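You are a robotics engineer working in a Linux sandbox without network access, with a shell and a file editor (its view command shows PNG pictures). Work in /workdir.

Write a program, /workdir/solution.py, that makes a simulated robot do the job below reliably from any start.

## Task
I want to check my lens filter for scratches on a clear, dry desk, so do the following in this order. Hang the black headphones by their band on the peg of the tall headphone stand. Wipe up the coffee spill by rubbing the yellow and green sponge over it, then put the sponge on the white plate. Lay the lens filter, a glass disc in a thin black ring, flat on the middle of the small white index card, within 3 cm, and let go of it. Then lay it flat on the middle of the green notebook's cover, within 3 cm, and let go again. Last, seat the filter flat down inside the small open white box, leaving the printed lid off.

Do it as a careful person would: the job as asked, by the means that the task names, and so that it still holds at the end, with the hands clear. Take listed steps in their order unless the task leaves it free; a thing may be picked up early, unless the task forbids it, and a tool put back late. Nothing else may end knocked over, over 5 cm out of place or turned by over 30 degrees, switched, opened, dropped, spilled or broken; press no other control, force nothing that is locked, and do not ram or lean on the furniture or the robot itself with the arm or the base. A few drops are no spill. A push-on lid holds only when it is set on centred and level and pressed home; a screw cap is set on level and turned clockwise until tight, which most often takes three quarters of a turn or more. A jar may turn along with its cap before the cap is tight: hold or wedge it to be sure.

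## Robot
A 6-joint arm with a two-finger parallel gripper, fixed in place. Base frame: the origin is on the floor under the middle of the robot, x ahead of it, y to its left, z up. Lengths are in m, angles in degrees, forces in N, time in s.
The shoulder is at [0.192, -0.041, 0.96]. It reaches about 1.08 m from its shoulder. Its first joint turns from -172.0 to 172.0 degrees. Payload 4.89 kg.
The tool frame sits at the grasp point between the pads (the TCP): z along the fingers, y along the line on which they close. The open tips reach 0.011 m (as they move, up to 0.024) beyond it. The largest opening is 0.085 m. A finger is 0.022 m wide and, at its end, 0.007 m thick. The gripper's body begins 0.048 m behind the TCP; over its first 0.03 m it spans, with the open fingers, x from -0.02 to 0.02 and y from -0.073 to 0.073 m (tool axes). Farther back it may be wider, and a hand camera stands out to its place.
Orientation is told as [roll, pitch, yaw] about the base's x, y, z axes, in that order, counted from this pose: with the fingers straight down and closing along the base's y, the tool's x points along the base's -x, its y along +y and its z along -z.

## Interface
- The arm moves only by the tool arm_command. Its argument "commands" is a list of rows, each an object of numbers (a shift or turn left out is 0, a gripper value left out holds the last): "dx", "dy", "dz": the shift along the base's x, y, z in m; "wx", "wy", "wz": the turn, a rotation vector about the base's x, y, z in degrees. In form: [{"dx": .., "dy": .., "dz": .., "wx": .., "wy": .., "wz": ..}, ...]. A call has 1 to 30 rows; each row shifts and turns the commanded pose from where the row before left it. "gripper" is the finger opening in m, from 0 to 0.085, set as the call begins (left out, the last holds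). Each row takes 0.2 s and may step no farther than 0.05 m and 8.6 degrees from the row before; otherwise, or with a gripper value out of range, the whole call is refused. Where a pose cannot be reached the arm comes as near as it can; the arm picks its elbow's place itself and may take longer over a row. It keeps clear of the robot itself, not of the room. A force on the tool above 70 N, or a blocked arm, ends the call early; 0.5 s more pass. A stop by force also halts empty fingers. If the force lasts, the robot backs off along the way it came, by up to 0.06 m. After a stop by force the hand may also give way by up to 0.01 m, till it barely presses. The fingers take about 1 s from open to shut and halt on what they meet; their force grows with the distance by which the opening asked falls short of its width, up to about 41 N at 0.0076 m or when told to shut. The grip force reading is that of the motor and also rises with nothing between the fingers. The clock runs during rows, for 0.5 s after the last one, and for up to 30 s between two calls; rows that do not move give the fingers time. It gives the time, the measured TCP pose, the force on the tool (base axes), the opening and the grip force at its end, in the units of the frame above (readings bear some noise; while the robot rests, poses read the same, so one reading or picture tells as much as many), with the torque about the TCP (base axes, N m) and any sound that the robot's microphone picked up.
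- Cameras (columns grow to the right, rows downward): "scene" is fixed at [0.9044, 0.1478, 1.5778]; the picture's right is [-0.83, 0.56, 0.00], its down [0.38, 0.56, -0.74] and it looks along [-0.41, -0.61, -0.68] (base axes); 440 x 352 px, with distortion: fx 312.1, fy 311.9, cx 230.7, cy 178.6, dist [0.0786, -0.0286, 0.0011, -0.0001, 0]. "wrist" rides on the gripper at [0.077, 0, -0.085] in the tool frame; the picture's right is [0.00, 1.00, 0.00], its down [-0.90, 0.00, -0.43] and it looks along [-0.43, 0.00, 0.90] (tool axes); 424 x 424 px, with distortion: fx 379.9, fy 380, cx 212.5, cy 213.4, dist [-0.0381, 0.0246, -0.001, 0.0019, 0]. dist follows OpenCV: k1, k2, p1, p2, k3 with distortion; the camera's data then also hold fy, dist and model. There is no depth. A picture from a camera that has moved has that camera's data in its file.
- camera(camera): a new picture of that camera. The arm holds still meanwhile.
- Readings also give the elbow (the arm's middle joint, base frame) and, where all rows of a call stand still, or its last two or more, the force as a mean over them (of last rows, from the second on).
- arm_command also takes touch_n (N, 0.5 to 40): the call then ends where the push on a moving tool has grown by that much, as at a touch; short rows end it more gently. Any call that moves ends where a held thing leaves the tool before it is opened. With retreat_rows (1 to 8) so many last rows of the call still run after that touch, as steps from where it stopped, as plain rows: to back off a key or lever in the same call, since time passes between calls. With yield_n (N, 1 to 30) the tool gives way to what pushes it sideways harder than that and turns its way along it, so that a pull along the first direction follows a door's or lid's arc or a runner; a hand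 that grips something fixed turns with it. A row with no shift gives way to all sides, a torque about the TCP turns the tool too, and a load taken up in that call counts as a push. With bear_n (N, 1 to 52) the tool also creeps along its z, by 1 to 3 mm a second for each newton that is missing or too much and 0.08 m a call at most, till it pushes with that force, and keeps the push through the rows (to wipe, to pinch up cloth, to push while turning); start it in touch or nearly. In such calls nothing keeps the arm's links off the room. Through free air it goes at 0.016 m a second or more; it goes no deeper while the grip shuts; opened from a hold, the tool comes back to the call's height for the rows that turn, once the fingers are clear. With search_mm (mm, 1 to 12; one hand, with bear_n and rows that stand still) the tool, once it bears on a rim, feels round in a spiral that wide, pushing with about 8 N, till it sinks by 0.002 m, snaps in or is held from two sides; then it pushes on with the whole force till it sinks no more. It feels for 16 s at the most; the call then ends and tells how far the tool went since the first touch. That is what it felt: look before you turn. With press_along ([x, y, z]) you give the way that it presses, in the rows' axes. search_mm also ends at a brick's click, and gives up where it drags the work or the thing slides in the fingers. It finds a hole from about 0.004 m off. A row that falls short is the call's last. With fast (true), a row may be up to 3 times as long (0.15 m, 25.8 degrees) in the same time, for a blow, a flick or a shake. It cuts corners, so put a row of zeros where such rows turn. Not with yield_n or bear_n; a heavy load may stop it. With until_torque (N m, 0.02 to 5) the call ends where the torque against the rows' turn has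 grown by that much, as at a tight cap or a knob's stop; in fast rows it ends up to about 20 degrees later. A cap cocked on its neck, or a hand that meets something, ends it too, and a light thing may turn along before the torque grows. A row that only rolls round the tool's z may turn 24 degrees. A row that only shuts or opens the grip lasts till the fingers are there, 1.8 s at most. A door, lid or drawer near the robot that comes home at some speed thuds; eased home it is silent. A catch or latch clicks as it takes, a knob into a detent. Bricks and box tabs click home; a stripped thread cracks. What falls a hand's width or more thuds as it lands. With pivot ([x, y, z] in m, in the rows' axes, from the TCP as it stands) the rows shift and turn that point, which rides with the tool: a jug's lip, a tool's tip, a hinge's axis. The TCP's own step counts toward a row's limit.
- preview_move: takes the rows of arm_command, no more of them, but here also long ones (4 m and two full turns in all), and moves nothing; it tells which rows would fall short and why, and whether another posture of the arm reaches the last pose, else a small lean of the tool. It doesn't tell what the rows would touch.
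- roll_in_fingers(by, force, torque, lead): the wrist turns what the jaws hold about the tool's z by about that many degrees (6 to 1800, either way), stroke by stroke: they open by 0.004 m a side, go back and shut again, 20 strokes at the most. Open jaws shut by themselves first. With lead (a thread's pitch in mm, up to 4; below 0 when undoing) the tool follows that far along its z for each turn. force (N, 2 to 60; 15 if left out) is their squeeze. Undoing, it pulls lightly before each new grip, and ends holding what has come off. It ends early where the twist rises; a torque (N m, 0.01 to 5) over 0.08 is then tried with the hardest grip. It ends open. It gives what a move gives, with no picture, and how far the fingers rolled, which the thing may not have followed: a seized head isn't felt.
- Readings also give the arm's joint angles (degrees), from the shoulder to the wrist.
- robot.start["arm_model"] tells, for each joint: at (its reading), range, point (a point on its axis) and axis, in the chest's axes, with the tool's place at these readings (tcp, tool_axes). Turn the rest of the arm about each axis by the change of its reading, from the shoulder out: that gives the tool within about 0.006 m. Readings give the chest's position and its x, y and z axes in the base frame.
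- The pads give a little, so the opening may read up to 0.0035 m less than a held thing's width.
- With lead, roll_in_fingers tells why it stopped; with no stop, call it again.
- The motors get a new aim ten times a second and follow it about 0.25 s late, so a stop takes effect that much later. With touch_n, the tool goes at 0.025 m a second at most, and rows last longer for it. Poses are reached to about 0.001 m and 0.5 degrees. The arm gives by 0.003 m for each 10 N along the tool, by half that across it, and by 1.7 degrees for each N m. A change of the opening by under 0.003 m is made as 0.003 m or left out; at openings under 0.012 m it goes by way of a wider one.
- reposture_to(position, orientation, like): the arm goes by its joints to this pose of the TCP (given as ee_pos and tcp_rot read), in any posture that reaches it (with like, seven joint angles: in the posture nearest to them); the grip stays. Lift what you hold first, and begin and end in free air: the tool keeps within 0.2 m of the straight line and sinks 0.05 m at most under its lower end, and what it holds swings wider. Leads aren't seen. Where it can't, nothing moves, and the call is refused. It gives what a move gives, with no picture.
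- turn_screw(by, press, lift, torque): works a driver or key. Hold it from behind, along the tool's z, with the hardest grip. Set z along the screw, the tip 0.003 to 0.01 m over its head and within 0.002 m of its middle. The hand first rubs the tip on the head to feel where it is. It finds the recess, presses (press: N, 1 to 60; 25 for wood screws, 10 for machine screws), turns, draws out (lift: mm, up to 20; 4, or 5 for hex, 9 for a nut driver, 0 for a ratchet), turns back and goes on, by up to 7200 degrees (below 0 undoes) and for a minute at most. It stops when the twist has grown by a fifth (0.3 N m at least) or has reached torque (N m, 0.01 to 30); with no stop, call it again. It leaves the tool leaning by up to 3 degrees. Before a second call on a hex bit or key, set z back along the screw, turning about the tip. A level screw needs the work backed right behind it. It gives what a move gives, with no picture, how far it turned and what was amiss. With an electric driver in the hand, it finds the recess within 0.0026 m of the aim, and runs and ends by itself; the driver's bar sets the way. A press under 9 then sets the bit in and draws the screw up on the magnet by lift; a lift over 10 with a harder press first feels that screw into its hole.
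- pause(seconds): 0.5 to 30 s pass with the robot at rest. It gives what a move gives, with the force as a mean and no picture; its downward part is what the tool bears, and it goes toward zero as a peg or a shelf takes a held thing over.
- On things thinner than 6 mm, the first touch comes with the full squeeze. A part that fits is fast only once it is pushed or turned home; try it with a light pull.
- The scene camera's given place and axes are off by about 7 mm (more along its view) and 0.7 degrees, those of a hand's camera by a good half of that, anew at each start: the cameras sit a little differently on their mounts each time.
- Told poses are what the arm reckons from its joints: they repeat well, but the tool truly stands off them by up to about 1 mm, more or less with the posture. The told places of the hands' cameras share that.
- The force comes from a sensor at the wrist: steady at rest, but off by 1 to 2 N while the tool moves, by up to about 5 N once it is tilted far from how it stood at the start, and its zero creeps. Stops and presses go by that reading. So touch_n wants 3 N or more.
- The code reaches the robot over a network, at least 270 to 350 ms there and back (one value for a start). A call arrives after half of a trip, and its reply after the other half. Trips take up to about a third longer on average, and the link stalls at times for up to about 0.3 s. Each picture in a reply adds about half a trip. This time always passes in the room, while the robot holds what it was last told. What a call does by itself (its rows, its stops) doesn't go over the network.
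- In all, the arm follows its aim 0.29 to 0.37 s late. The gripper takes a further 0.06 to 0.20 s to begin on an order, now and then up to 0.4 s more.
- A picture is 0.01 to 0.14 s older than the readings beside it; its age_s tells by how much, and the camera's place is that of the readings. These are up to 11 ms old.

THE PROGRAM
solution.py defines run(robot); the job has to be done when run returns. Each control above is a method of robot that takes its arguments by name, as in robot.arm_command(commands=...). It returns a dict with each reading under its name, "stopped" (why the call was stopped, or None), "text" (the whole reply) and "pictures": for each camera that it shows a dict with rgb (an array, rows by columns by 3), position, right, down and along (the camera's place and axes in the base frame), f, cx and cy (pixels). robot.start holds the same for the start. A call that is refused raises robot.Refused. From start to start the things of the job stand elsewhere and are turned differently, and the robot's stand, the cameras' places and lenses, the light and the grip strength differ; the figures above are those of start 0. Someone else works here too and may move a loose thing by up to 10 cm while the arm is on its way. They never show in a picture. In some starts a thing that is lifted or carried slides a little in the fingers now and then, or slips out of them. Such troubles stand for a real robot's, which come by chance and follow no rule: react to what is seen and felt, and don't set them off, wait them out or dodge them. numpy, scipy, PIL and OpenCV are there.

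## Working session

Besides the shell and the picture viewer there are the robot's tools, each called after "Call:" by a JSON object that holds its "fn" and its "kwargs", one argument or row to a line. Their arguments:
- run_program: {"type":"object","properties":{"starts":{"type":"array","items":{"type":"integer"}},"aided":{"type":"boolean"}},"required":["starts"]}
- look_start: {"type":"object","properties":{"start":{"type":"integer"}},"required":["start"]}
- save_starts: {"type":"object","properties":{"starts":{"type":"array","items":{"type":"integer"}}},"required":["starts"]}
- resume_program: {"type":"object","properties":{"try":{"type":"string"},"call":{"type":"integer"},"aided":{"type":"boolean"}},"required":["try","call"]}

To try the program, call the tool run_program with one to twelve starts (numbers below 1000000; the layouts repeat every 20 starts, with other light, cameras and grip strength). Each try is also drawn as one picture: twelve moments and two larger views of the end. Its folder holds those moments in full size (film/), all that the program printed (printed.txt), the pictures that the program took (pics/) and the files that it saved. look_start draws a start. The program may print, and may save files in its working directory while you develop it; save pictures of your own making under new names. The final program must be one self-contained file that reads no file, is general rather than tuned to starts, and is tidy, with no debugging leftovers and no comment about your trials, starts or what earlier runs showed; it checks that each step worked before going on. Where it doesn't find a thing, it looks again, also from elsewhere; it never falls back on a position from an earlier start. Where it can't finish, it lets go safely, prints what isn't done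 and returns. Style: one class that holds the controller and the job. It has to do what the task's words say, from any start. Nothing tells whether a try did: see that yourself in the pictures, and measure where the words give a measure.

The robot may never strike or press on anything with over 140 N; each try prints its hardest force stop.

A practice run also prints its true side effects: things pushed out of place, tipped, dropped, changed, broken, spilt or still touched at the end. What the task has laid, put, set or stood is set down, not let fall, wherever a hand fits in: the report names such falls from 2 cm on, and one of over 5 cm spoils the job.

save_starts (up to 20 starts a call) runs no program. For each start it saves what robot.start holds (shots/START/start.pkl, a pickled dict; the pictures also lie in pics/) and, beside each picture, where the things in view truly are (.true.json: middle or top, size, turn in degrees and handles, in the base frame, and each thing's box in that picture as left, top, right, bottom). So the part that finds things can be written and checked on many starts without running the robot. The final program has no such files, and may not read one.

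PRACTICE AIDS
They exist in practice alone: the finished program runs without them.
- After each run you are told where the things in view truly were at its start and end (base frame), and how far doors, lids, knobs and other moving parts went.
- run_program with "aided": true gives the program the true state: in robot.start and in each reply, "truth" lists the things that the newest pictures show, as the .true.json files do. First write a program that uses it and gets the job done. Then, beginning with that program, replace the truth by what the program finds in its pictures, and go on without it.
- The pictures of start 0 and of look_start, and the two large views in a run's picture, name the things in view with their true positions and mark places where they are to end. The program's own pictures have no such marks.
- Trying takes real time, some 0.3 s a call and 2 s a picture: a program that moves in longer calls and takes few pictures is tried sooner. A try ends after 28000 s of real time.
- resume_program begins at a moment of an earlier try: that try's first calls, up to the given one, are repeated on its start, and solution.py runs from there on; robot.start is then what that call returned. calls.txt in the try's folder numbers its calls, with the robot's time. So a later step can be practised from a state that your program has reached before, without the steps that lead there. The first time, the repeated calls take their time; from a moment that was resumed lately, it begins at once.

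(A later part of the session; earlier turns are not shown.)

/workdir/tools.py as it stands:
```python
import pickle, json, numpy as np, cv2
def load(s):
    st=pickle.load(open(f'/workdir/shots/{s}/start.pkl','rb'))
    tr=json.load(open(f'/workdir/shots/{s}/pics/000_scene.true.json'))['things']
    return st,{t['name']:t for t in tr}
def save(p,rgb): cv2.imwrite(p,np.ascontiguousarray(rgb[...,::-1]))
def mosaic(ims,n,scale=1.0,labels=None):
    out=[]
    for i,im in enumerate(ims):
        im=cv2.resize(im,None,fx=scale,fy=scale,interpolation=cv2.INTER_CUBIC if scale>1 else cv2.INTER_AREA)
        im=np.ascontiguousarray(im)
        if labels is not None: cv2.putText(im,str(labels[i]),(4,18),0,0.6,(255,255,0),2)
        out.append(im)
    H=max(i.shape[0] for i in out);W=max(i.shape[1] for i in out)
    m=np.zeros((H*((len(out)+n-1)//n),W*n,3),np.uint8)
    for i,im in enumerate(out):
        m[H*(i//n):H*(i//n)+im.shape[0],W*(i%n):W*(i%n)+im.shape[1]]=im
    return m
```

View /workdir/tmp/sc0.png

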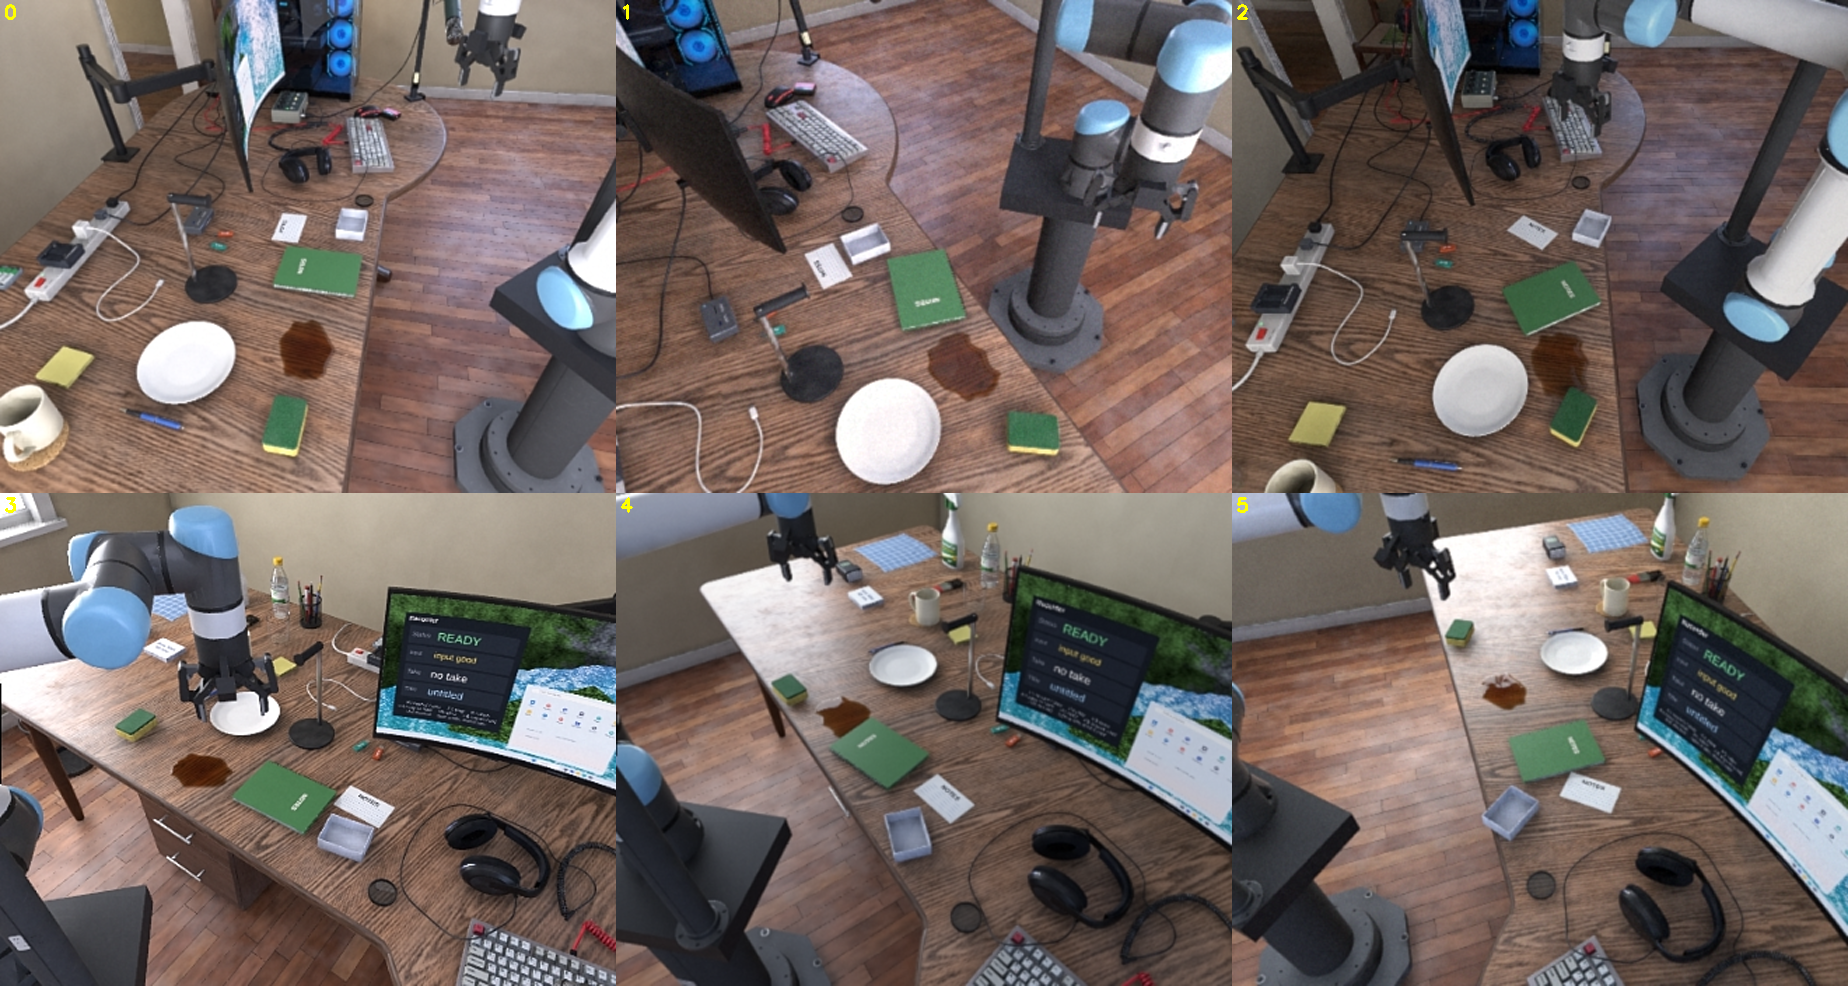

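View /workdir/tmp/sc1.png

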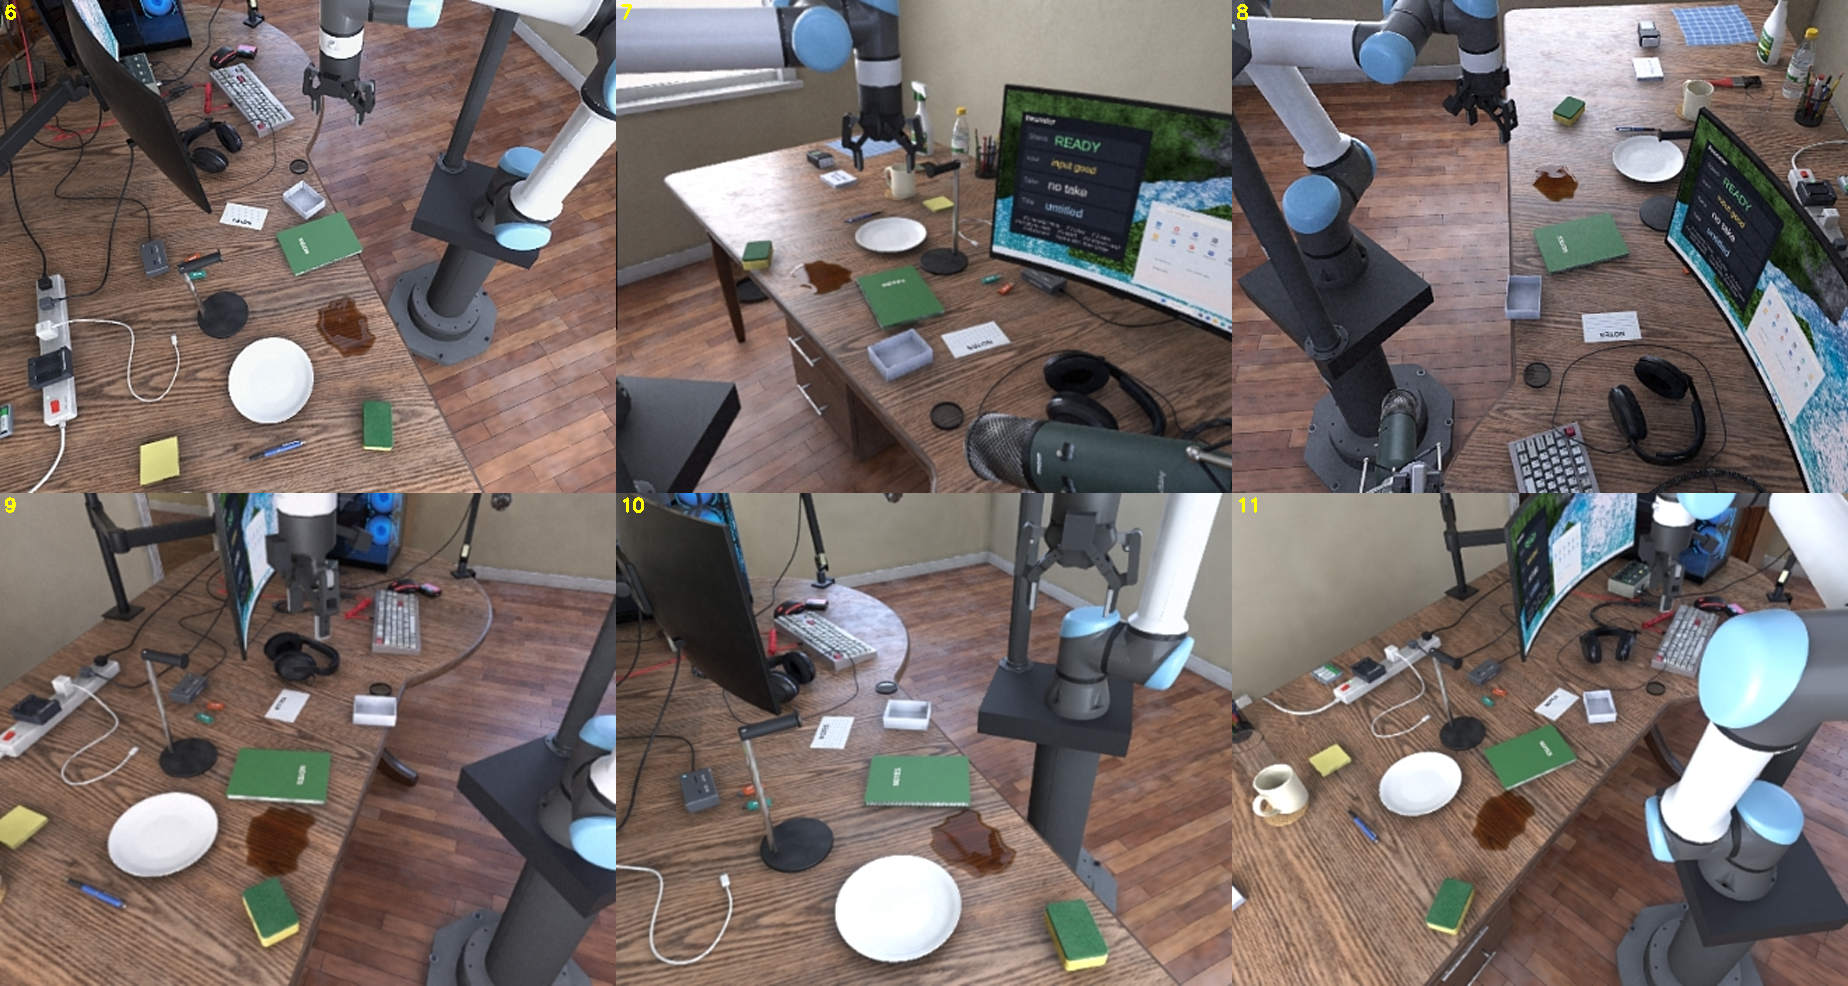

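View /workdir/tmp/sc2.png

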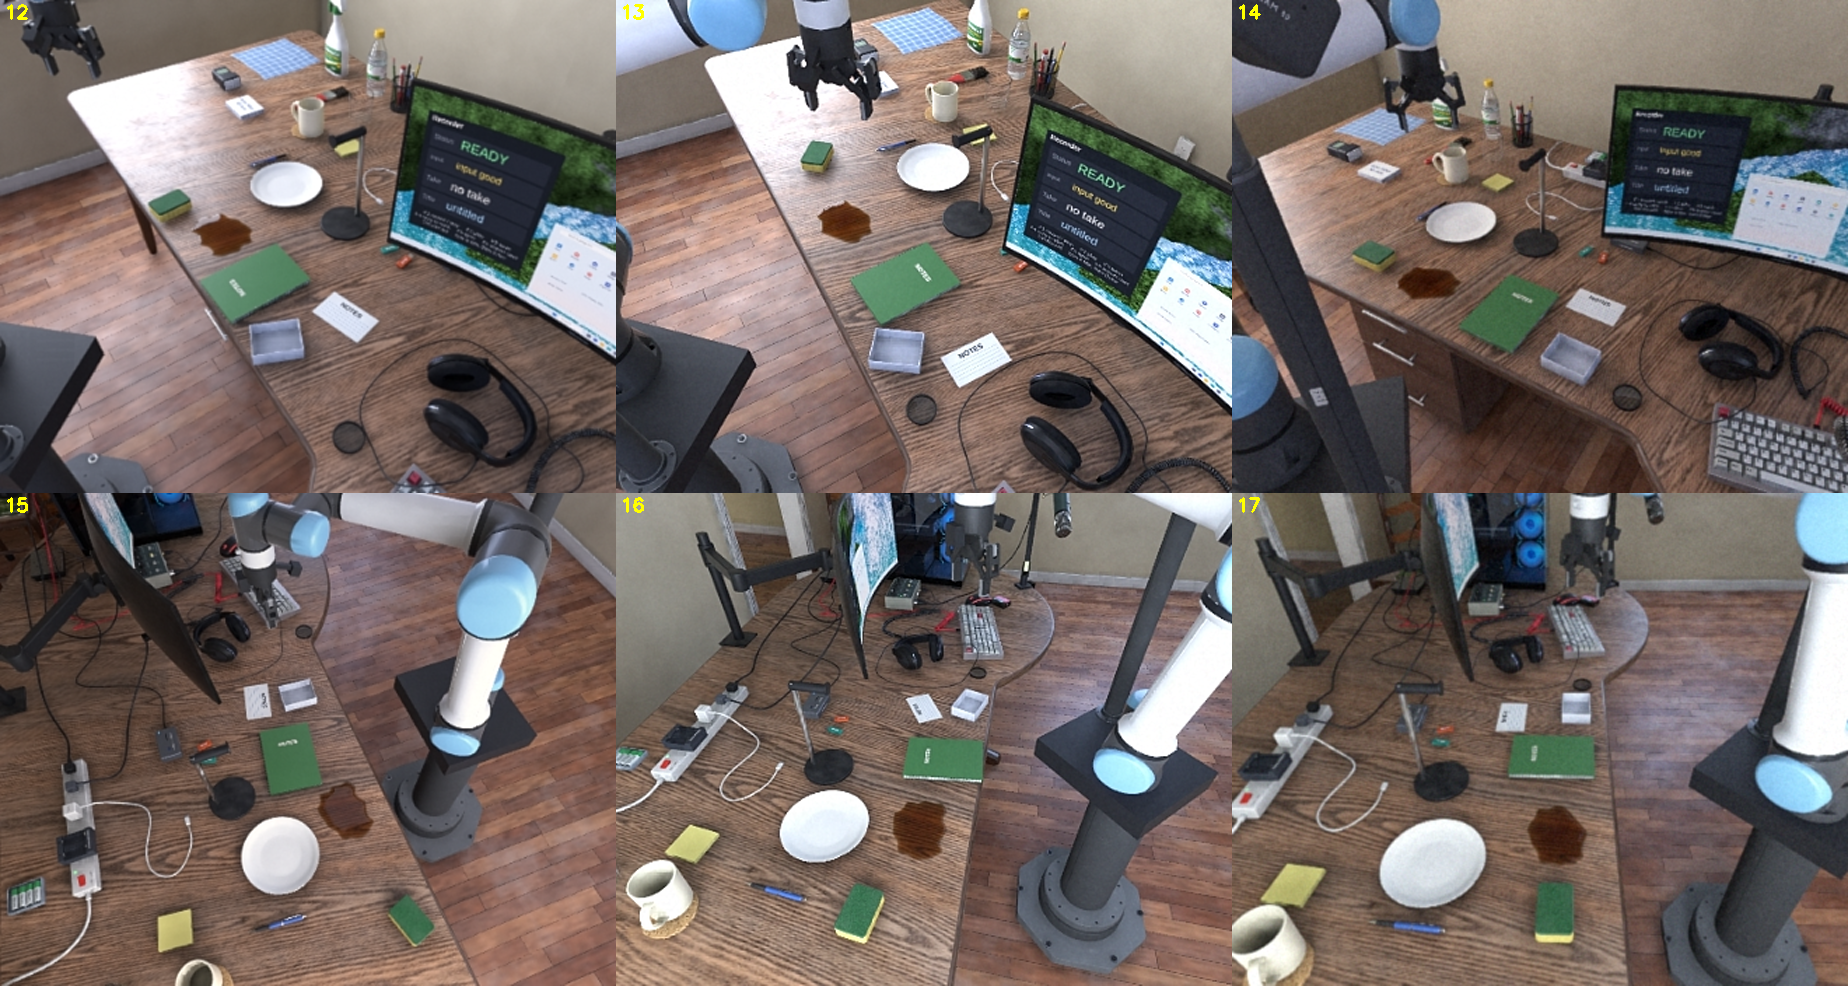

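View /workdir/tmp/wr.png

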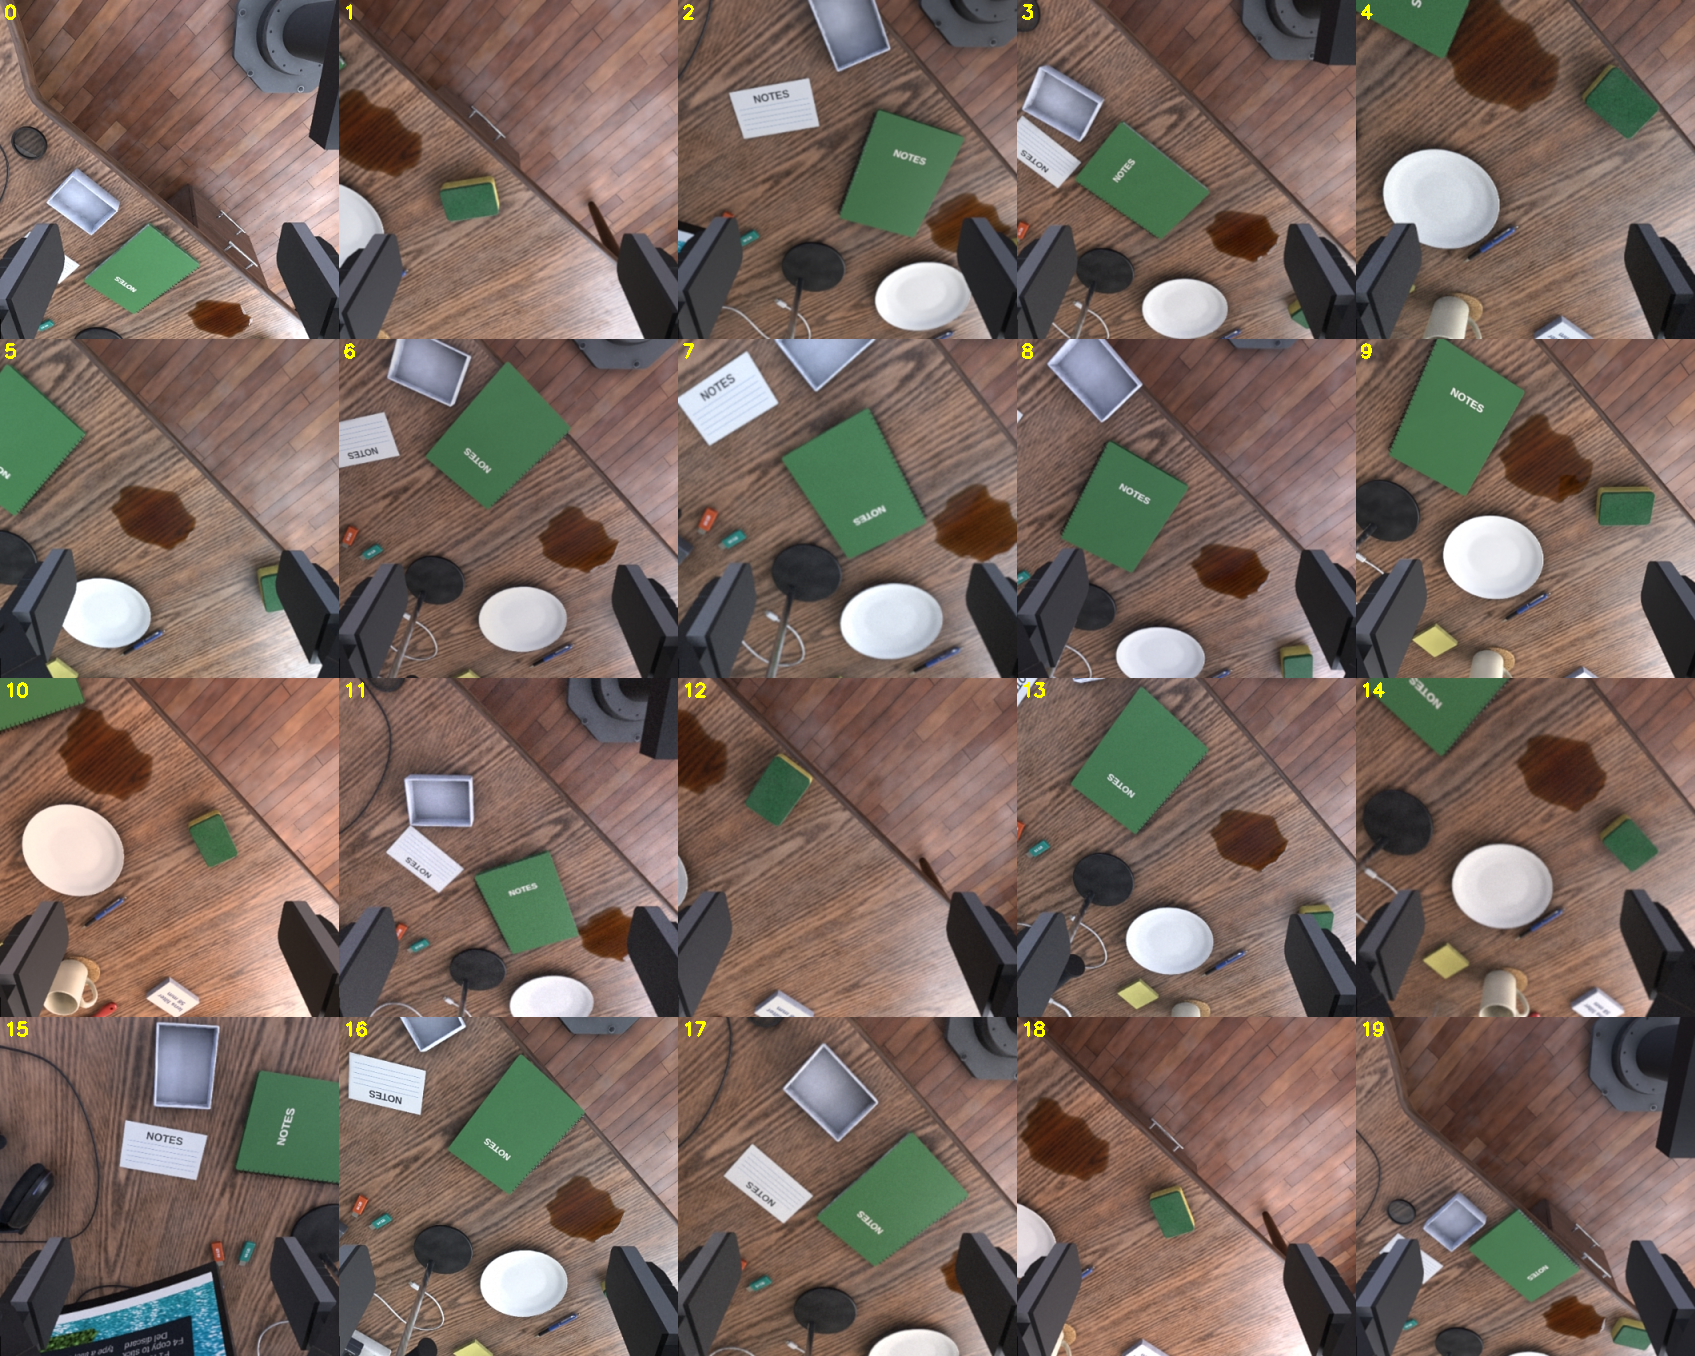

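```bash
cd /workdir
python3 -c "
from tools import *
np.set_printoptions(precision=3,suppress=True,linewidth=200)
for s in range(20):
    st,t=load(s)
    S=t['headphone stand']; o=np.array(S.get('top',S.get('centre')))[:2]; a=np.radians(S['yaw'])
    R=np.array([[np.cos(a),np.sin(a)],[-np.sin(a),np.cos(a)]])
    f=lambda p:R@(np.array(p[:2])-o)
    g=lambda n:f(t[n].get('centre',t[n].get('top')))
    print(s,'rob',f([0.06,0]),*[f'{n[:6]} {g(n)}' for n in ['headphones','sponge','side plate','lens filter','index card','notebook','lens box']], 'cam',f(st['pictures']['scene']['position']))
for s in [0,1,15]:
    print(load(s)[0]['arm_model']); print(load(s)[1]['sponge'])
"
```

```text
0 rob [-0.003 -0.914] headph [ 0.567 -0.119] sponge [-0.331 -0.276] side p [-0.231 -0.036] lens f [ 0.429 -0.336] index  [ 0.26  -0.136] notebo [ 0.089 -0.256] lens b [ 0.289 -0.316] cam [-0.704 -0.421]
1 rob [ 0.148 -0.863] headph [ 0.568 -0.118] sponge [-0.339 -0.313] side p [-0.192 -0.081] lens f [ 0.395 -0.263] index  [ 0.26  -0.136] notebo [ 0.071 -0.311] lens b [ 0.267 -0.243] cam [-0.564  0.017]
2 rob [-0.003 -0.764] headph [ 0.567 -0.119] sponge [-0.269 -0.303] side p [-0.211 -0.107] lens f [ 0.482 -0.34 ] index  [ 0.262 -0.194] notebo [ 0.037 -0.25 ] lens b [ 0.267 -0.366] cam [-0.598 -0.267]
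3 rob [-0.052 -0.813] headph [ 0.568 -0.118] sponge [-0.414 -0.257] side p [-0.202 -0.045] lens f [ 0.414 -0.313] index  [ 0.26  -0.136] notebo [ 0.084 -0.218] lens b [ 0.281 -0.247] cam [ 0.654 -0.848]
4 rob [ 0.048 -0.764] headph [ 0.568 -0.118] sponge [-0.31  -0.361] side p [-0.23  -0.036] lens f [ 0.513 -0.337] index  [ 0.248 -0.211] notebo [ 0.037 -0.268] lens b [ 0.296 -0.336] cam [ 0.857 -0.613]
5 rob [ 0.098 -0.914] headph [ 0.568 -0.118] sponge [-0.434 -0.344] side p [-0.23  -0.036] lens f [ 0.449 -0.339] index  [ 0.26  -0.162] notebo [ 0.111 -0.202] lens b [ 0.267 -0.356] cam [ 0.897 -0.451]
6 rob [-0.002 -0.814] headph [ 0.568 -0.118] sponge [-0.393 -0.247] side p [-0.208 -0.061] lens f [ 0.415 -0.357] index  [ 0.289 -0.136] notebo [ 0.113 -0.31 ] lens b [ 0.272 -0.322] cam [-0.541 -0.055]
7 rob [ 0.048 -0.817] headph [ 0.568 -0.122] sponge [-0.323 -0.37 ] side p [-0.192 -0.036] lens f [ 0.407 -0.325] index  [ 0.284 -0.145] notebo [ 0.052 -0.185] lens b [ 0.235 -0.304] cam [ 0.917 -0.746]
8 rob [ 0.148 -0.814] headph [ 0.568 -0.118] sponge [-0.445 -0.213] side p [-0.207 -0.008] lens f [ 0.46  -0.351] index  [ 0.346 -0.178] notebo [ 0.092 -0.225] lens b [ 0.259 -0.373] cam [ 1.161 -0.359]
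9 rob [ 0.047 -0.814] headph [ 0.438 -0.103] sponge [-0.302 -0.327] side p [-0.214 -0.071] lens f [ 0.403 -0.348] index  [ 0.26  -0.136] notebo [ 0.014 -0.216] lens b [ 0.293 -0.358] cam [-0.709 -0.551]
10 rob [ 0.098 -0.713] headph [ 0.568 -0.118] sponge [-0.39  -0.313] side p [-0.216 -0.099] lens f [ 0.436 -0.363] index  [ 0.312 -0.172] notebo [ 0.052 -0.268] lens b [ 0.276 -0.349] cam [-0.746  0.116]
11 rob [ 0.048 -0.764] headph [ 0.568 -0.118] sponge [-0.368 -0.336] side p [-0.194 -0.047] lens f [ 0.497 -0.343] index  [ 0.26  -0.136] notebo [ 0.049 -0.201] lens b [ 0.314 -0.253] cam [-0.538 -0.741]
12 rob [-0.052 -0.864] headph [ 0.567 -0.119] sponge [-0.307 -0.346] side p [-0.214 -0.045] lens f [ 0.477 -0.332] index  [ 0.248 -0.175] notebo [ 0.052 -0.288] lens b [ 0.23  -0.337] cam [ 0.835 -0.625]
13 rob [ 0.047 -0.814] headph [ 0.567 -0.119] sponge [-0.406 -0.246] side p [-0.209  0.018] lens f [ 0.395 -0.337] index  [ 0.353 -0.187] notebo [ 0.102 -0.228] lens b [ 0.263 -0.324] cam [ 0.806 -0.531]
14 rob [-0.052 -0.764] headph [ 0.568 -0.118] sponge [-0.33  -0.276] side p [-0.23  -0.036] lens f [ 0.43  -0.337] index  [ 0.26  -0.136] notebo [ 0.091 -0.256] lens b [ 0.291 -0.316] cam [ 0.615 -0.943]
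15 rob [-0.01  -0.696] headph [ 0.568 -0.119] sponge [-0.461 -0.317] side p [-0.202 -0.074] lens f [ 0.519 -0.391] index  [ 0.294 -0.155] notebo [ 0.064 -0.184] lens b [ 0.262 -0.28 ] cam [-0.533 -0.068]
16 rob [ 0.098 -0.764] headph [ 0.568 -0.118] sponge [-0.374 -0.206] side p [-0.188 -0.061] lens f [ 0.511 -0.337] index  [ 0.295 -0.193] notebo [ 0.08  -0.295] lens b [ 0.319 -0.334] cam [-0.731 -0.427]
17 rob [-0.052 -0.813] headph [ 0.568 -0.118] sponge [-0.33  -0.276] side p [-0.23  -0.036] lens f [ 0.43  -0.335] index  [ 0.26  -0.136] notebo [ 0.09  -0.255] lens b [ 0.29  -0.315] cam [-0.746 -0.287]
18 rob [-0.052 -0.914] headph [ 0.568 -0.118] sponge [-0.385 -0.322] side p [-0.188 -0.025] lens f [ 0.461 -0.318] index  [ 0.304 -0.154] notebo [ 0.073 -0.245] lens b [ 0.273 -0.288] cam [-0.622 -0.068]
19 rob [-0.003 -0.914] headph [ 0.567 -0.119] sponge [-0.279 -0.359] side p [-0.209 -0.054] lens f [ 0.349 -0.224] index  [ 0.26  -0.136] notebo [ 0.081 -0.33 ] lens b [ 0.256 -0.294] cam [-0.429 -0.006]
{'at': [-107.3, -5.24, 0.0, 90.39, 85.12, 90.03, -107.3], 'range': [[-170.0, 170.0], [-95.0, 112.0], [0.0, 0.0], [2.0, 164.0], [-66.0, 273.0], [-170.0, 170.0], [-175.0, 175.0]], 'point': [[0.06, 0.0, 0.0], [0.1918, -0.041, 0.0], [0.1918, -0.041, 0.0], [0.0782, 0.035, 0.4232], [-0.0379, -0.3379, 0.4564], [0.0834, -0.3757, 0.4564], [0.0536, -0.4711, 0.3563]], 'axis': [[0.0, 0.0, 1.0], [0.9548, -0.2973, 0.0], [0.0, 0.0, 0.0], [0.9548, -0.2973, 0.0], [-0.9548, 0.2973, 0.0], [0.2973, 0.9548, 0.0005], [-0.0003, 0.0006, -1.0]], 'slides': [False, False, False, False, False, False, False], 'tcp': [0.0536, -0.471, 0.2143], 'tool_axes': [[-1.0, -0.0001, 0.0003], [-0.0001, 1.0, 0.0006], [-0.0003, 0.0006, -1.0]]}
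{'name': 'sponge', 'centre': [0.743, -0.219, 0.776], 'corners': [[0.732, -0.272, 0.763], [0.795, -0.209, 0.763], [0.753, -0.166, 0.763], [0.69, -0.23, 0.789]], 'top_z': 0.792, 'box': [187, 282, 219, 326]}
{'at': [-11.89, 3.64, 0.0, 82.72, 86.35, 89.99, -11.81], 'range': [[-170.0, 170.0], [-95.0, 112.0], [0.0, 0.0], [2.0, 164.0], [-66.0, 273.0], [-170.0, 170.0], [-175.0, 175.0]], 'point': [[0.06, 0.0, 0.0], [0.0884, 0.135, 0.0], [0.0884, 0.135, 0.0], [0.0878, 0.0013, 0.4241], [0.4706, -0.0793, 0.4491], [0.4968, 0.0449, 0.4491], [0.5947, 0.0244, 0.349]], 'axis': [[0.0, 0.0, 1.0], [0.2061, 0.9785, 0.0], [0.0, 0.0, 0.0], [0.2061, 0.9785, 0.0], [-0.2061, -0.9785, 0.0], [-0.9785, 0.2061, 0.0002], [-0.0001, 0.0002, -1.0]], 'slides': [False, False, False, False, False, False, False], 'tcp': [0.5946, 0.0244, 0.207], 'tool_axes': [[-1.0, 0.0015, 0.0001], [0.0015, 1.0, 0.0002], [-0.0001, 0.0002, -1.0]]}
{'name': 'sponge', 'centre': [0.793, -0.045, 0.776], 'corners': [[0.83, -0.084, 0.763], [0.815, 0.004, 0.763], [0.756, -0.006, 0.763], [0.771, -0.094, 0.777]], 'top_z': 0.792, 'box': [278, 294, 317, 325]}
{'at': [-45.91, 5.74, 0.0, 86.35, 92.07, 90.0, -45.94], 'range': [[-170.0, 170.0], [-95.0, 112.0], [0.0, 0.0], [2.0, 164.0], [-66.0, 273.0], [-170.0, 170.0], [-175.0, 175.0]], 'point': [[0.06, 0.0, 0.0], [0.1591, 0.096, 0.0], [0.1591, 0.096, 0.0], [0.0946, -0.0256, 0.4229], [0.3671, -0.307, 0.4086], [0.4584, -0.2187, 0.4086], [0.5279, -0.2904, 0.3086]], 'axis': [[0.0, 0.0, 1.0], [0.7183, 0.6958, 0.0], [0.0, 0.0, 0.0], [0.7183, 0.6958, 0.0], [-0.7183, -0.6958, 0.0], [-0.6958, 0.7183, 0.0004], [-0.0002, 0.0003, -1.0]], 'slides': [False, False, False, False, False, False, False], 'tcp': [0.5279, -0.2904, 0.1665], 'tool_axes': [[-1.0, -0.0005, 0.0002], [-0.0005, 1.0, 0.0003], [-0.0002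, 0.0003, -1.0]]}
{'name': 'sponge', 'centre': [0.439, 0.451, 0.776], 'corners': [[0.481, 0.418, 0.763], [0.454, 0.503, 0.763], [0.397, 0.484, 0.763], [0.424, 0.399, 0.777]], 'top_z': 0.792, 'box': [277, 287, 310, 324]}
```

```bash
cd /workdir; cat > base.py <<'E'
import pickle, time, numpy as np, cv2
from scipy.spatial.transform import Rotation as Rot
R0=np.diag([-1.,1,-1])
def rz(a): return Rot.from_euler('z',a,degrees=True).as_matrix()
def rv(v): return Rot.from_rotvec(np.asarray(v,float),degrees=True).as_matrix()
class B:
    def __init__(s,robot):
        s.r=robot; s.take(robot.start); s.n=0; s.log=[]
        s.cp,s.cR=s.p.copy(),s.R.copy()
    def take(s,o):
        s.o=o; s.p=np.array(o['ee_pos'],float); s.R=Rot.from_euler('xyz',o['tcp_rot'],degrees=True).as_matrix()@R0
        return o
    def show(s,tag=''):
        o=s.o; print(tag,'t',o['time'],'p',o['ee_pos'],'cmd-meas',np.round((s.cp-s.p)*1000,1),'rot',o['tcp_rot'],'F',o['contact_force'],'M',o['moment'],'gap',o['finger_gap'],o['gripper_force'],'q',o.get('joint angles'),'stop',o['stopped'],list(o.get('pictures',{})))
    def move(s,p=None,R=None,step=0.04,turn=8.0,zeros=0,**kw):
        p=s.cp if p is None else np.array(p,float); R=s.cR if R is None else R
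        d=p-s.cp; w=Rot.from_matrix(R@s.cR.T).as_rotvec(degrees=True)
        n=max(1,int(np.ceil(max(np.linalg.norm(d)/step,np.linalg.norm(w)/turn))))
        rows=[dict(zip(('dx','dy','dz','wx','wy','wz'),map(float,np.r_[d,w]/n)))]*n+[dict(dx=0.)]*zeros
        for i in range(0,len(rows),30):
            o=s.take(s.r.arm_command(commands=rows[i:i+30],**kw))
            if o['stopped']:
                s.cp,s.cR=s.p.copy(),s.R.copy(); return o
        s.cp,s.cR=p,R
        return o
    def grip(s,g,n=5): return s.take(s.r.arm_command(commands=[dict(dx=0.)]*n,gripper=g))
    def pic(s,cam='wrist',tag=''):
        o=s.r.camera(camera=cam); p=dict(o['pictures'][cam]); p.update(tag=tag,tcp=s.p.copy(),R=s.R.copy(),truth=o.get('truth'),cam=cam)
        s.log.append(p); pickle.dump(s.log,open('log.pkl','wb')); return p
def truth(o): 
    t=o['truth']; t=t['things'] if isinstance(t,dict) else t
    return {x['name']:x for x in t}
E
cat > e1.py <<'E'
def run(robot):
    b=B(robot); T=truth(robot.start); print(robot.start['truth'])
    S=T['headphone stand']; o=np.r_[S.get('top',S.get('centre'))[:2],0]; D=rz(S['yaw'])
    W=lambda x,y,z:o+D@np.array([x,y,z])
    face=S['yaw']+90
    def pose(yaw,pitch): return rz(face+yaw)@rv([0,-pitch,0])@R0
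    t0=time.time()
    for tag,p,R in [('a',W(0.3,-0.35,1.15),pose(0,-20)),('b',W(0.55,-0.25,1.15),pose(0,-15)),('c',W(0.57,-0.16,1.0),pose(0,-15)),('d',W(0.55,-0.16,0.95),pose(-60,0)),('e',W(0.45,-0.16,0.95),pose(-90,0)),
        ('f',W(0.57,-0.3,0.95),pose(0,15)),('g',W(0.45,-0.4,1.1),pose(-50,45)),('h',W(0.3,-0.4,1.1),pose(0,50)),('i',W(0.0,-0.3,1.1),pose(0,40)),('j',W(0.2,-0.2,1.08),pose(45,45)),('k',W(0,-0.15,1.15),pose(0,0)),
        ('l',W(0.29,-0.33,0.9),pose(0,0)),('m',W(0.43,-0.35,0.85),pose(0,0)),('n',W(-0.2,-0.33,1.0),pose(0,-10)),('o',W(-0.33,-0.3,0.88),pose(0,0))]:
        r=b.move(p,R); b.show(tag); b.pic('wrist',tag)
        if tag=='a': print(r['text']); print(r.keys())
    print(time.time()-t0)
    b.move(W(-0.33,-0.3,1.0))
    print(robot.preview_move(commands=[dict(dx=1.0)]))
E
cat base.py e1.py > solution.py
```

```text
(no output)
```

Call:
{"fn": "run_program", "kwargs": {
  "starts": [0],
  "aided": true
}}

```text
start 0: the program ran to its end; ended at 51 s after 32 calls; force stops 0; side effects: sponge was laid on the spill, not wiped over it; picture: runs/002_start0/film.png
truly, at the start (base frame, m): headphones middle [0.219, -0.965, 0.802], turned -135.0 degrees; headphone stand top [0.704, -0.648, 1.036], turned -135.0 degrees; sponge middle [0.743, -0.219, 0.776]; side plate middle [0.842, -0.459, 0.77], turned -135.0 degrees; lens filter middle [0.163, -0.714, 0.763], turned -135.0 degrees; index card middle [0.424, -0.735, 0.761], turned -135.0 degrees; notebook middle [0.46, -0.53, 0.766], turned -135.0 degrees; lens box top [0.276, -0.629, 0.764], turned -135.0 degrees
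truly, at the end (base frame, m): headphones middle [0.219, -0.965, 0.802], turned -135.0 degrees; headphone stand top [0.704, -0.648, 1.036], turned -135.0 degrees; sponge middle [0.743, -0.219, 0.776]; side plate middle [0.842, -0.459, 0.77], turned -135.0 degrees; index card middle [0.424, -0.735, 0.761], turned -135.0 degrees
truly, parts that move: curved monitor turns from -8 (shut) to 14 (open) degrees: -0 at the start, -0 to -0 on the way, -0 at the end; microphone turns from -90 (shut) to 90 (open) degrees: -0 at the start, -0 to -0 on the way, -0 at the end; escape key slides from 0 (shut) to 4 (open) mm: -0 at the start, -0 to -0 on the way, -0 at the end; backtick key slides from 0 (shut) to 4 (open) mm: -0 at the start, -0 to -0 on the way, -0 at the end; tab key slides from 0 (shut) to 4 (open) mm: -0 at the start, -0 to -0 on the way, -0 at the end; function one key slides from 0 (shut) to 4 (open) mm: -0 at the start, -0 to -0 on the way, -0 at the end; one key slides from 0 (shut) to 4 (open) mm: -0 at the start, -0 to -0 on the way, -0 at the end; caps lock key slides from 0 (shut) to 4 (open) mm: -0 at the start, -0 to -0 on the way, -0 at the end
9 p [0.6378, -0.3692, 1.2081] cmd-meas [ -39.9 -172.7  -58.1] rot [-0.5, 2.1, -44.9] F [0.0, 0.1, -0.2] M [-0.04, -0.01, 0.0] gap 0.0851 0.1 q [-43.7, 29.6, 0.0, 42.0, 69.5, 90.4, 1.2] stop None []
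l t 36.7 p [0.3047, -0.4472, 0.9578] cmd-meas [ -39.1 -172.5  -57.8] rot [-0.3, 2.3, -44.9] F [0.5, 0.3, 0.0] M [-0.04, 0.08, 0.01] gap 0.0851 0.1 q [-75.8, 7.1, 0.0, 110.1, 115.4, 91.4, -30.9] stop None []
m t 39.9 p [0.1926, -0.5322, 0.908] cmd-meas [ -40.1 -172.4  -58. ] rot [-0.4, 2.3, -44.9] F [0.1, 0.3, -0.2] M [-0.05, 0.02, 0.02] gap 0.0851 0.0 q [-89.3, 15.5, 0.0, 108.2, 122.3, 91.9, -44.4] stop None []
n t 45.7 p [0.651, -0.1005, 1.0576] cmd-meas [ -38.9 -172.7  -57.6] rot [-0.5, 12.2, -44.9] F [0.4, -0.3, 0.3] M [0.01, 0.03, 0.02] gap 0.0851 0.0 q [-24.2, 19.4, 0.0, 77.4, 85.2, 86.2, 20.3] stop None []
o t 48.1 p [0.7639, -0.0299, 0.9378] cmd-meas [ -38.7 -172.6  -57.8] rot [-0.3, 2.6, -45.2] F [-0.1, -0.6, 0.0] M [0.09, -0.04, 0.0] gap 0.0851 0.0 q [-13.8, 33.1, 0.0, 76.7, 107.4, 88.9, 31.4] stop None []
39.60716986656189
{'stopped': None, 'text': 'would fall short: row 1 (row 1: joint 3 at its end (1 is at the shoulder); short by 0.86 m and 0.0 degrees; no clear posture reaches the last pose from here)', 'would fall short': 'row 1 (row 1: joint 3 at its end (1 is at the shoulder); short by 0.86 m and 0.0 degrees; no clear posture reaches the last pose from here)', 'truth': [{'name': 'headphones', 'centre': [0.219, -0.965, 0.802], 'size': [0.218, 0.187, 0.085], 'yaw': -135.0, 'tilt': 0, 'foot_top_z': [0.759, 0.846]}, {'name': 'headphone stand', 'top': [0.704, -0.648, 1.036], 'size': [0.022, 0.072], 'yaw': -135.0}, {'name': 'sponge', 'centre': [0.743, -0.219, 0.776], 'corners': [[0.732, -0.272, 0.763], [0.795, -0.209, 0.763], [0.753, -0.166, 0.763], [0.69, -0.23, 0.789]], 'top_z': 0.792}, {'name': 'side plate', 'centre': [0.842, -0.459, 0.77], 'size': [0.2, 0.197, 0.02], 'yaw': -135.0, 'tilt': 0, 'foot_top_z': [0.76, 0.78]}, {'name': 'lens filter', 'centre': [0.163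, -0.714, 0.763], 'size': [0.06, 0.058, 0.007], 'yaw': -135.0, 'tilt': 0, 'foot_top_z': [0.76, 0.767]}, {'name': 'index card', 'centre': [0.424, -0.735, 0.761], 'size': [0.127, 0.076, 0.002], 'yaw': -135.0, 'tilt': 0, 'foot_top_z': [0.759, 0.763]}, {'name': 'notebook', 'centre': [0.46, -0.53, 0.766], 'size': [0.155, 0.21, 0.013], 'yaw': -135.0, 'tilt': 0, 'foot_top_z': [0.76, 0.773]}, {'name': 'lens box', 'top': [0.276, -0.629, 0.764], 'size': [0.098, 0.073], 'yaw': -135.0}], 'pictures': {}}
```

```bash
cd /workdir; ls runs/002_start0 runs/002_start0/*/ | head -70; tail -n +2 runs/002_start0/printed.txt | cut -c1-260 | head -50; head -8 runs/002_start0/calls.txt | cut -c1-300
```

```text
runs/002_start0:
calls.txt
film
film.png
log.pkl
pics
printed.txt
solution.py

runs/002_start0/film/:
00_0s.png
01_7s.png
02_12s.png
03_12s.png
04_19s.png
05_25s.png
06_33s.png
07_40s.png
08_46s.png
09_46s.png
10_51s.png
11_51s.png

runs/002_start0/pics/:
000_scene.json
000_scene.png
000_wrist.json
000_wrist.png
002_wrist.json
002_wrist.png
004_wrist.json
004_wrist.png
007_wrist.json
007_wrist.png
009_wrist.json
009_wrist.png
012_wrist.json
012_wrist.png
014_wrist.json
014_wrist.png
017_wrist.json
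017_wrist.png
019_wrist.json
019_wrist.png
022_wrist.json
022_wrist.png
024_wrist.json
024_wrist.png
027_wrist.json
027_wrist.png
029_wrist.json
029_wrist.png
032_wrist.json
032_wrist.png
035_wrist.json
035_wrist.png
037_wrist.json
037_wrist.png
a t 2.2 p [0.2447, -0.6119, 1.1499] cmd-meas [-0.3 -0.7  0.1] rot [-0.2, 20.1, -45.1] F [-0.1, 0.2, -0.6] M [-0.03, 0.0, 0.02] gap 0.0851 0.0 q [-80.8, 31.4, 0.0, 46.3, 61.3, 101.7, -34.0] stop None []
time: 2.2
ee_pos: [0.2447, -0.6119, 1.1499]
tcp_rot: [-0.2, 20.1, -45.1]
contact_force: [-0.1, 0.2, -0.6]
moment: [-0.03, 0.0, 0.02]
finger_gap: 0.0851
gripper_force: 0.0
joint angles: [-80.8, 31.4, 0.0, 46.3, 61.3, 101.7, -34.0]
elbow: [0.102, -0.2181, 1.323]
joints allow a turn about the tool's z of: [210.0, -140.0]
chest position: [0.0002, -0.0001, 0.9599]
chest axes: [[1.0, 0.0001, 0.0], [-0.0001, 1.0, 0.0], [0.0, 0.0, 1.0]]
dict_keys(['stopped', 'text', 'time', 'ee_pos', 'tcp_rot', 'contact_force', 'moment', 'finger_gap', 'gripper_force', 'joint angles', 'elbow', "joints allow a turn about the tool's z of", 'chest position', 'chest axes', 'truth', 'pictures'])
b t 4.6 p [0.1967, -0.7203, 1.1494] cmd-meas [ -58.4 -139.8    0.6] rot [-0.2, 17.7, -45.1] F [0.4, 0.1, -0.2] M [-0.01, 0.07, 0.02] gap 0.0851 0.1 q [-85.9, 56.1, 0.0, 2.1, 44.8, 101.7, -39.5] stop None []
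c t 6.8 p [0.2261, -0.7659, 1.0581] cmd-meas [ -38.3 -172.   -58.1] rot [-0.1, 17.3, -45.0] F [0.2, 0.4, 0.0] M [-0.07, 0.02, 0.04] gap 0.0851 0.1 q [-84.2, 63.8, 0.0, 1.3, 51.6, 100.9, -37.9] stop None []
d t 9.9 p [0.2395, -0.7518, 1.0078] cmd-meas [ -37.5 -172.   -57.8] rot [-0.1, 2.5, -105.1] F [-0.1, 0.1, 0.4] M [-0.03, -0.01, 0.02] gap 0.0851 0.1 q [-86.8, 41.2, 0.0, 52.6, 91.4, 89.3, 18.3] stop None []
e t 12.2 p [0.3113, -0.6806, 1.0076] cmd-meas [ -38.6 -172.5  -57.6] rot [-0.1, 2.3, -134.9] F [-0.2, 0.0, -0.5] M [-0.01, -0.04, -0.01] gap 0.0851 0.0 q [-81.0, 33.0, 0.0, 66.5, 98.0, 88.2, 53.9] stop None []
f t 16.2 p [0.127, -0.666, 1.0076] cmd-meas [ -38.2 -172.9  -57.6] rot [-0.2, -12.7, -45.0] F [0.2, 0.1, 0.1] M [-0.01, 0.03, -0.01] gap 0.0851 0.1 q [-99.6, 19.9, 0.0, 89.3, 116.8, 79.8, -53.8] stop None []
g t 19.3 p [0.1418, -0.5109, 1.1587] cmd-meas [ -38.8 -172.5  -58.7] rot [0.1, -42.8, -95.3] F [-0.1, 0.2, -0.8] M [-0.07, -0.08, -0.03] gap 0.0851 0.0 q [-96.3, -16.1, 0.0, 120.9, 147.6, 89.2, -0.7] stop None []
h t 22.1 p [0.2484, -0.4046, 1.1583] cmd-meas [ -39.4 -172.7  -58.3] rot [-0.3, -47.8, -45.3] F [-1.1, 0.2, 0.1] M [0.0, -0.1, 0.02] gap 0.0851 0.1 q [-105.4, -32.3, 0.0, 129.1, 126.0, 50.3, -49.3] stop None []
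i t 25.2 p [0.5318, -0.2625, 1.1583] cmd-meas [ -39.9 -173.4  -58.3] rot [-0.5, -37.8, -45.1] F [-1.1, 0.9, -0.1] M [-0.09, -0.13, -0.02] gap 0.0851 0.0 q [-42.5, -11.4, 0.0, 114.4, 140.8, 92.0, 2.0] stop None []
j t 28.9 p [0.461, -0.4749, 1.1386] cmd-meas [ -39.8 -173.1  -58.6] rot [-0.1, -42.8, -0.2] F [-1.1, 0.5, 0.1] M [-0.07, -0.05, -0.07] gap 0.0851 0.0 q [-78.1, 4.4, 0.0, 98.4, 113.8, 48.4, -73.7] stop None []
k t 32.9 p [0.6378, -0.3692, 1.2081] cmd-meas [ -39.9 -172.7  -58.1] rot [-0.5, 2.1, -44.9] F [0.0, 0.1, -0.2] M [-0.04, -0.01, 0.0] gap 0.0851 0.1 q [-43.7, 29.6, 0.0, 42.0, 69.5, 90.4, 1.2] stop None []
l t 36.7 p [0.3047, -0.4472, 0.9578] cmd-meas [ -39.1 -172.5  -57.8] rot [-0.3, 2.3, -44.9] F [0.5, 0.3, 0.0] M [-0.04, 0.08, 0.01] gap 0.0851 0.1 q [-75.8, 7.1, 0.0, 110.1, 115.4, 91.4, -30.9] stop None []
m t 39.9 p [0.1926, -0.5322, 0.908] cmd-meas [ -40.1 -172.4  -58. ] rot [-0.4, 2.3, -44.9] F [0.1, 0.3, -0.2] M [-0.05, 0.02, 0.02] gap 0.0851 0.0 q [-89.3, 15.5, 0.0, 108.2, 122.3, 91.9, -44.4] stop None []
n t 45.7 p [0.651, -0.1005, 1.0576] cmd-meas [ -38.9 -172.7  -57.6] rot [-0.5, 12.2, -44.9] F [0.4, -0.3, 0.3] M [0.01, 0.03, 0.02] gap 0.0851 0.0 q [-24.2, 19.4, 0.0, 77.4, 85.2, 86.2, 20.3] stop None []
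o t 48.1 p [0.7639, -0.0299, 0.9378] cmd-meas [ -38.7 -172.6  -57.8] rot [-0.3, 2.6, -45.2] F [-0.1, -0.6, 0.0] M [0.09, -0.04, 0.0] gap 0.0851 0.0 q [-13.8, 33.1, 0.0, 76.7, 107.4, 88.9, 31.4] stop None []
39.60716986656189
{'stopped': None, 'text': 'would fall short: row 1 (row 1: joint 3 at its end (1 is at the shoulder); short by 0.86 m and 0.0 degrees; no clear posture reaches the last pose from here)', 'would fall short': 'row 1 (row 1: joint 3 at its end (1 is at the should
1 2.2 s arm_command
2 2.6 s camera
3 4.6 s arm_command
4 4.9 s camera
5 6.8 s arm_command
6 7.2 s camera
7 9.9 s arm_command
8 10.3 s camera
```

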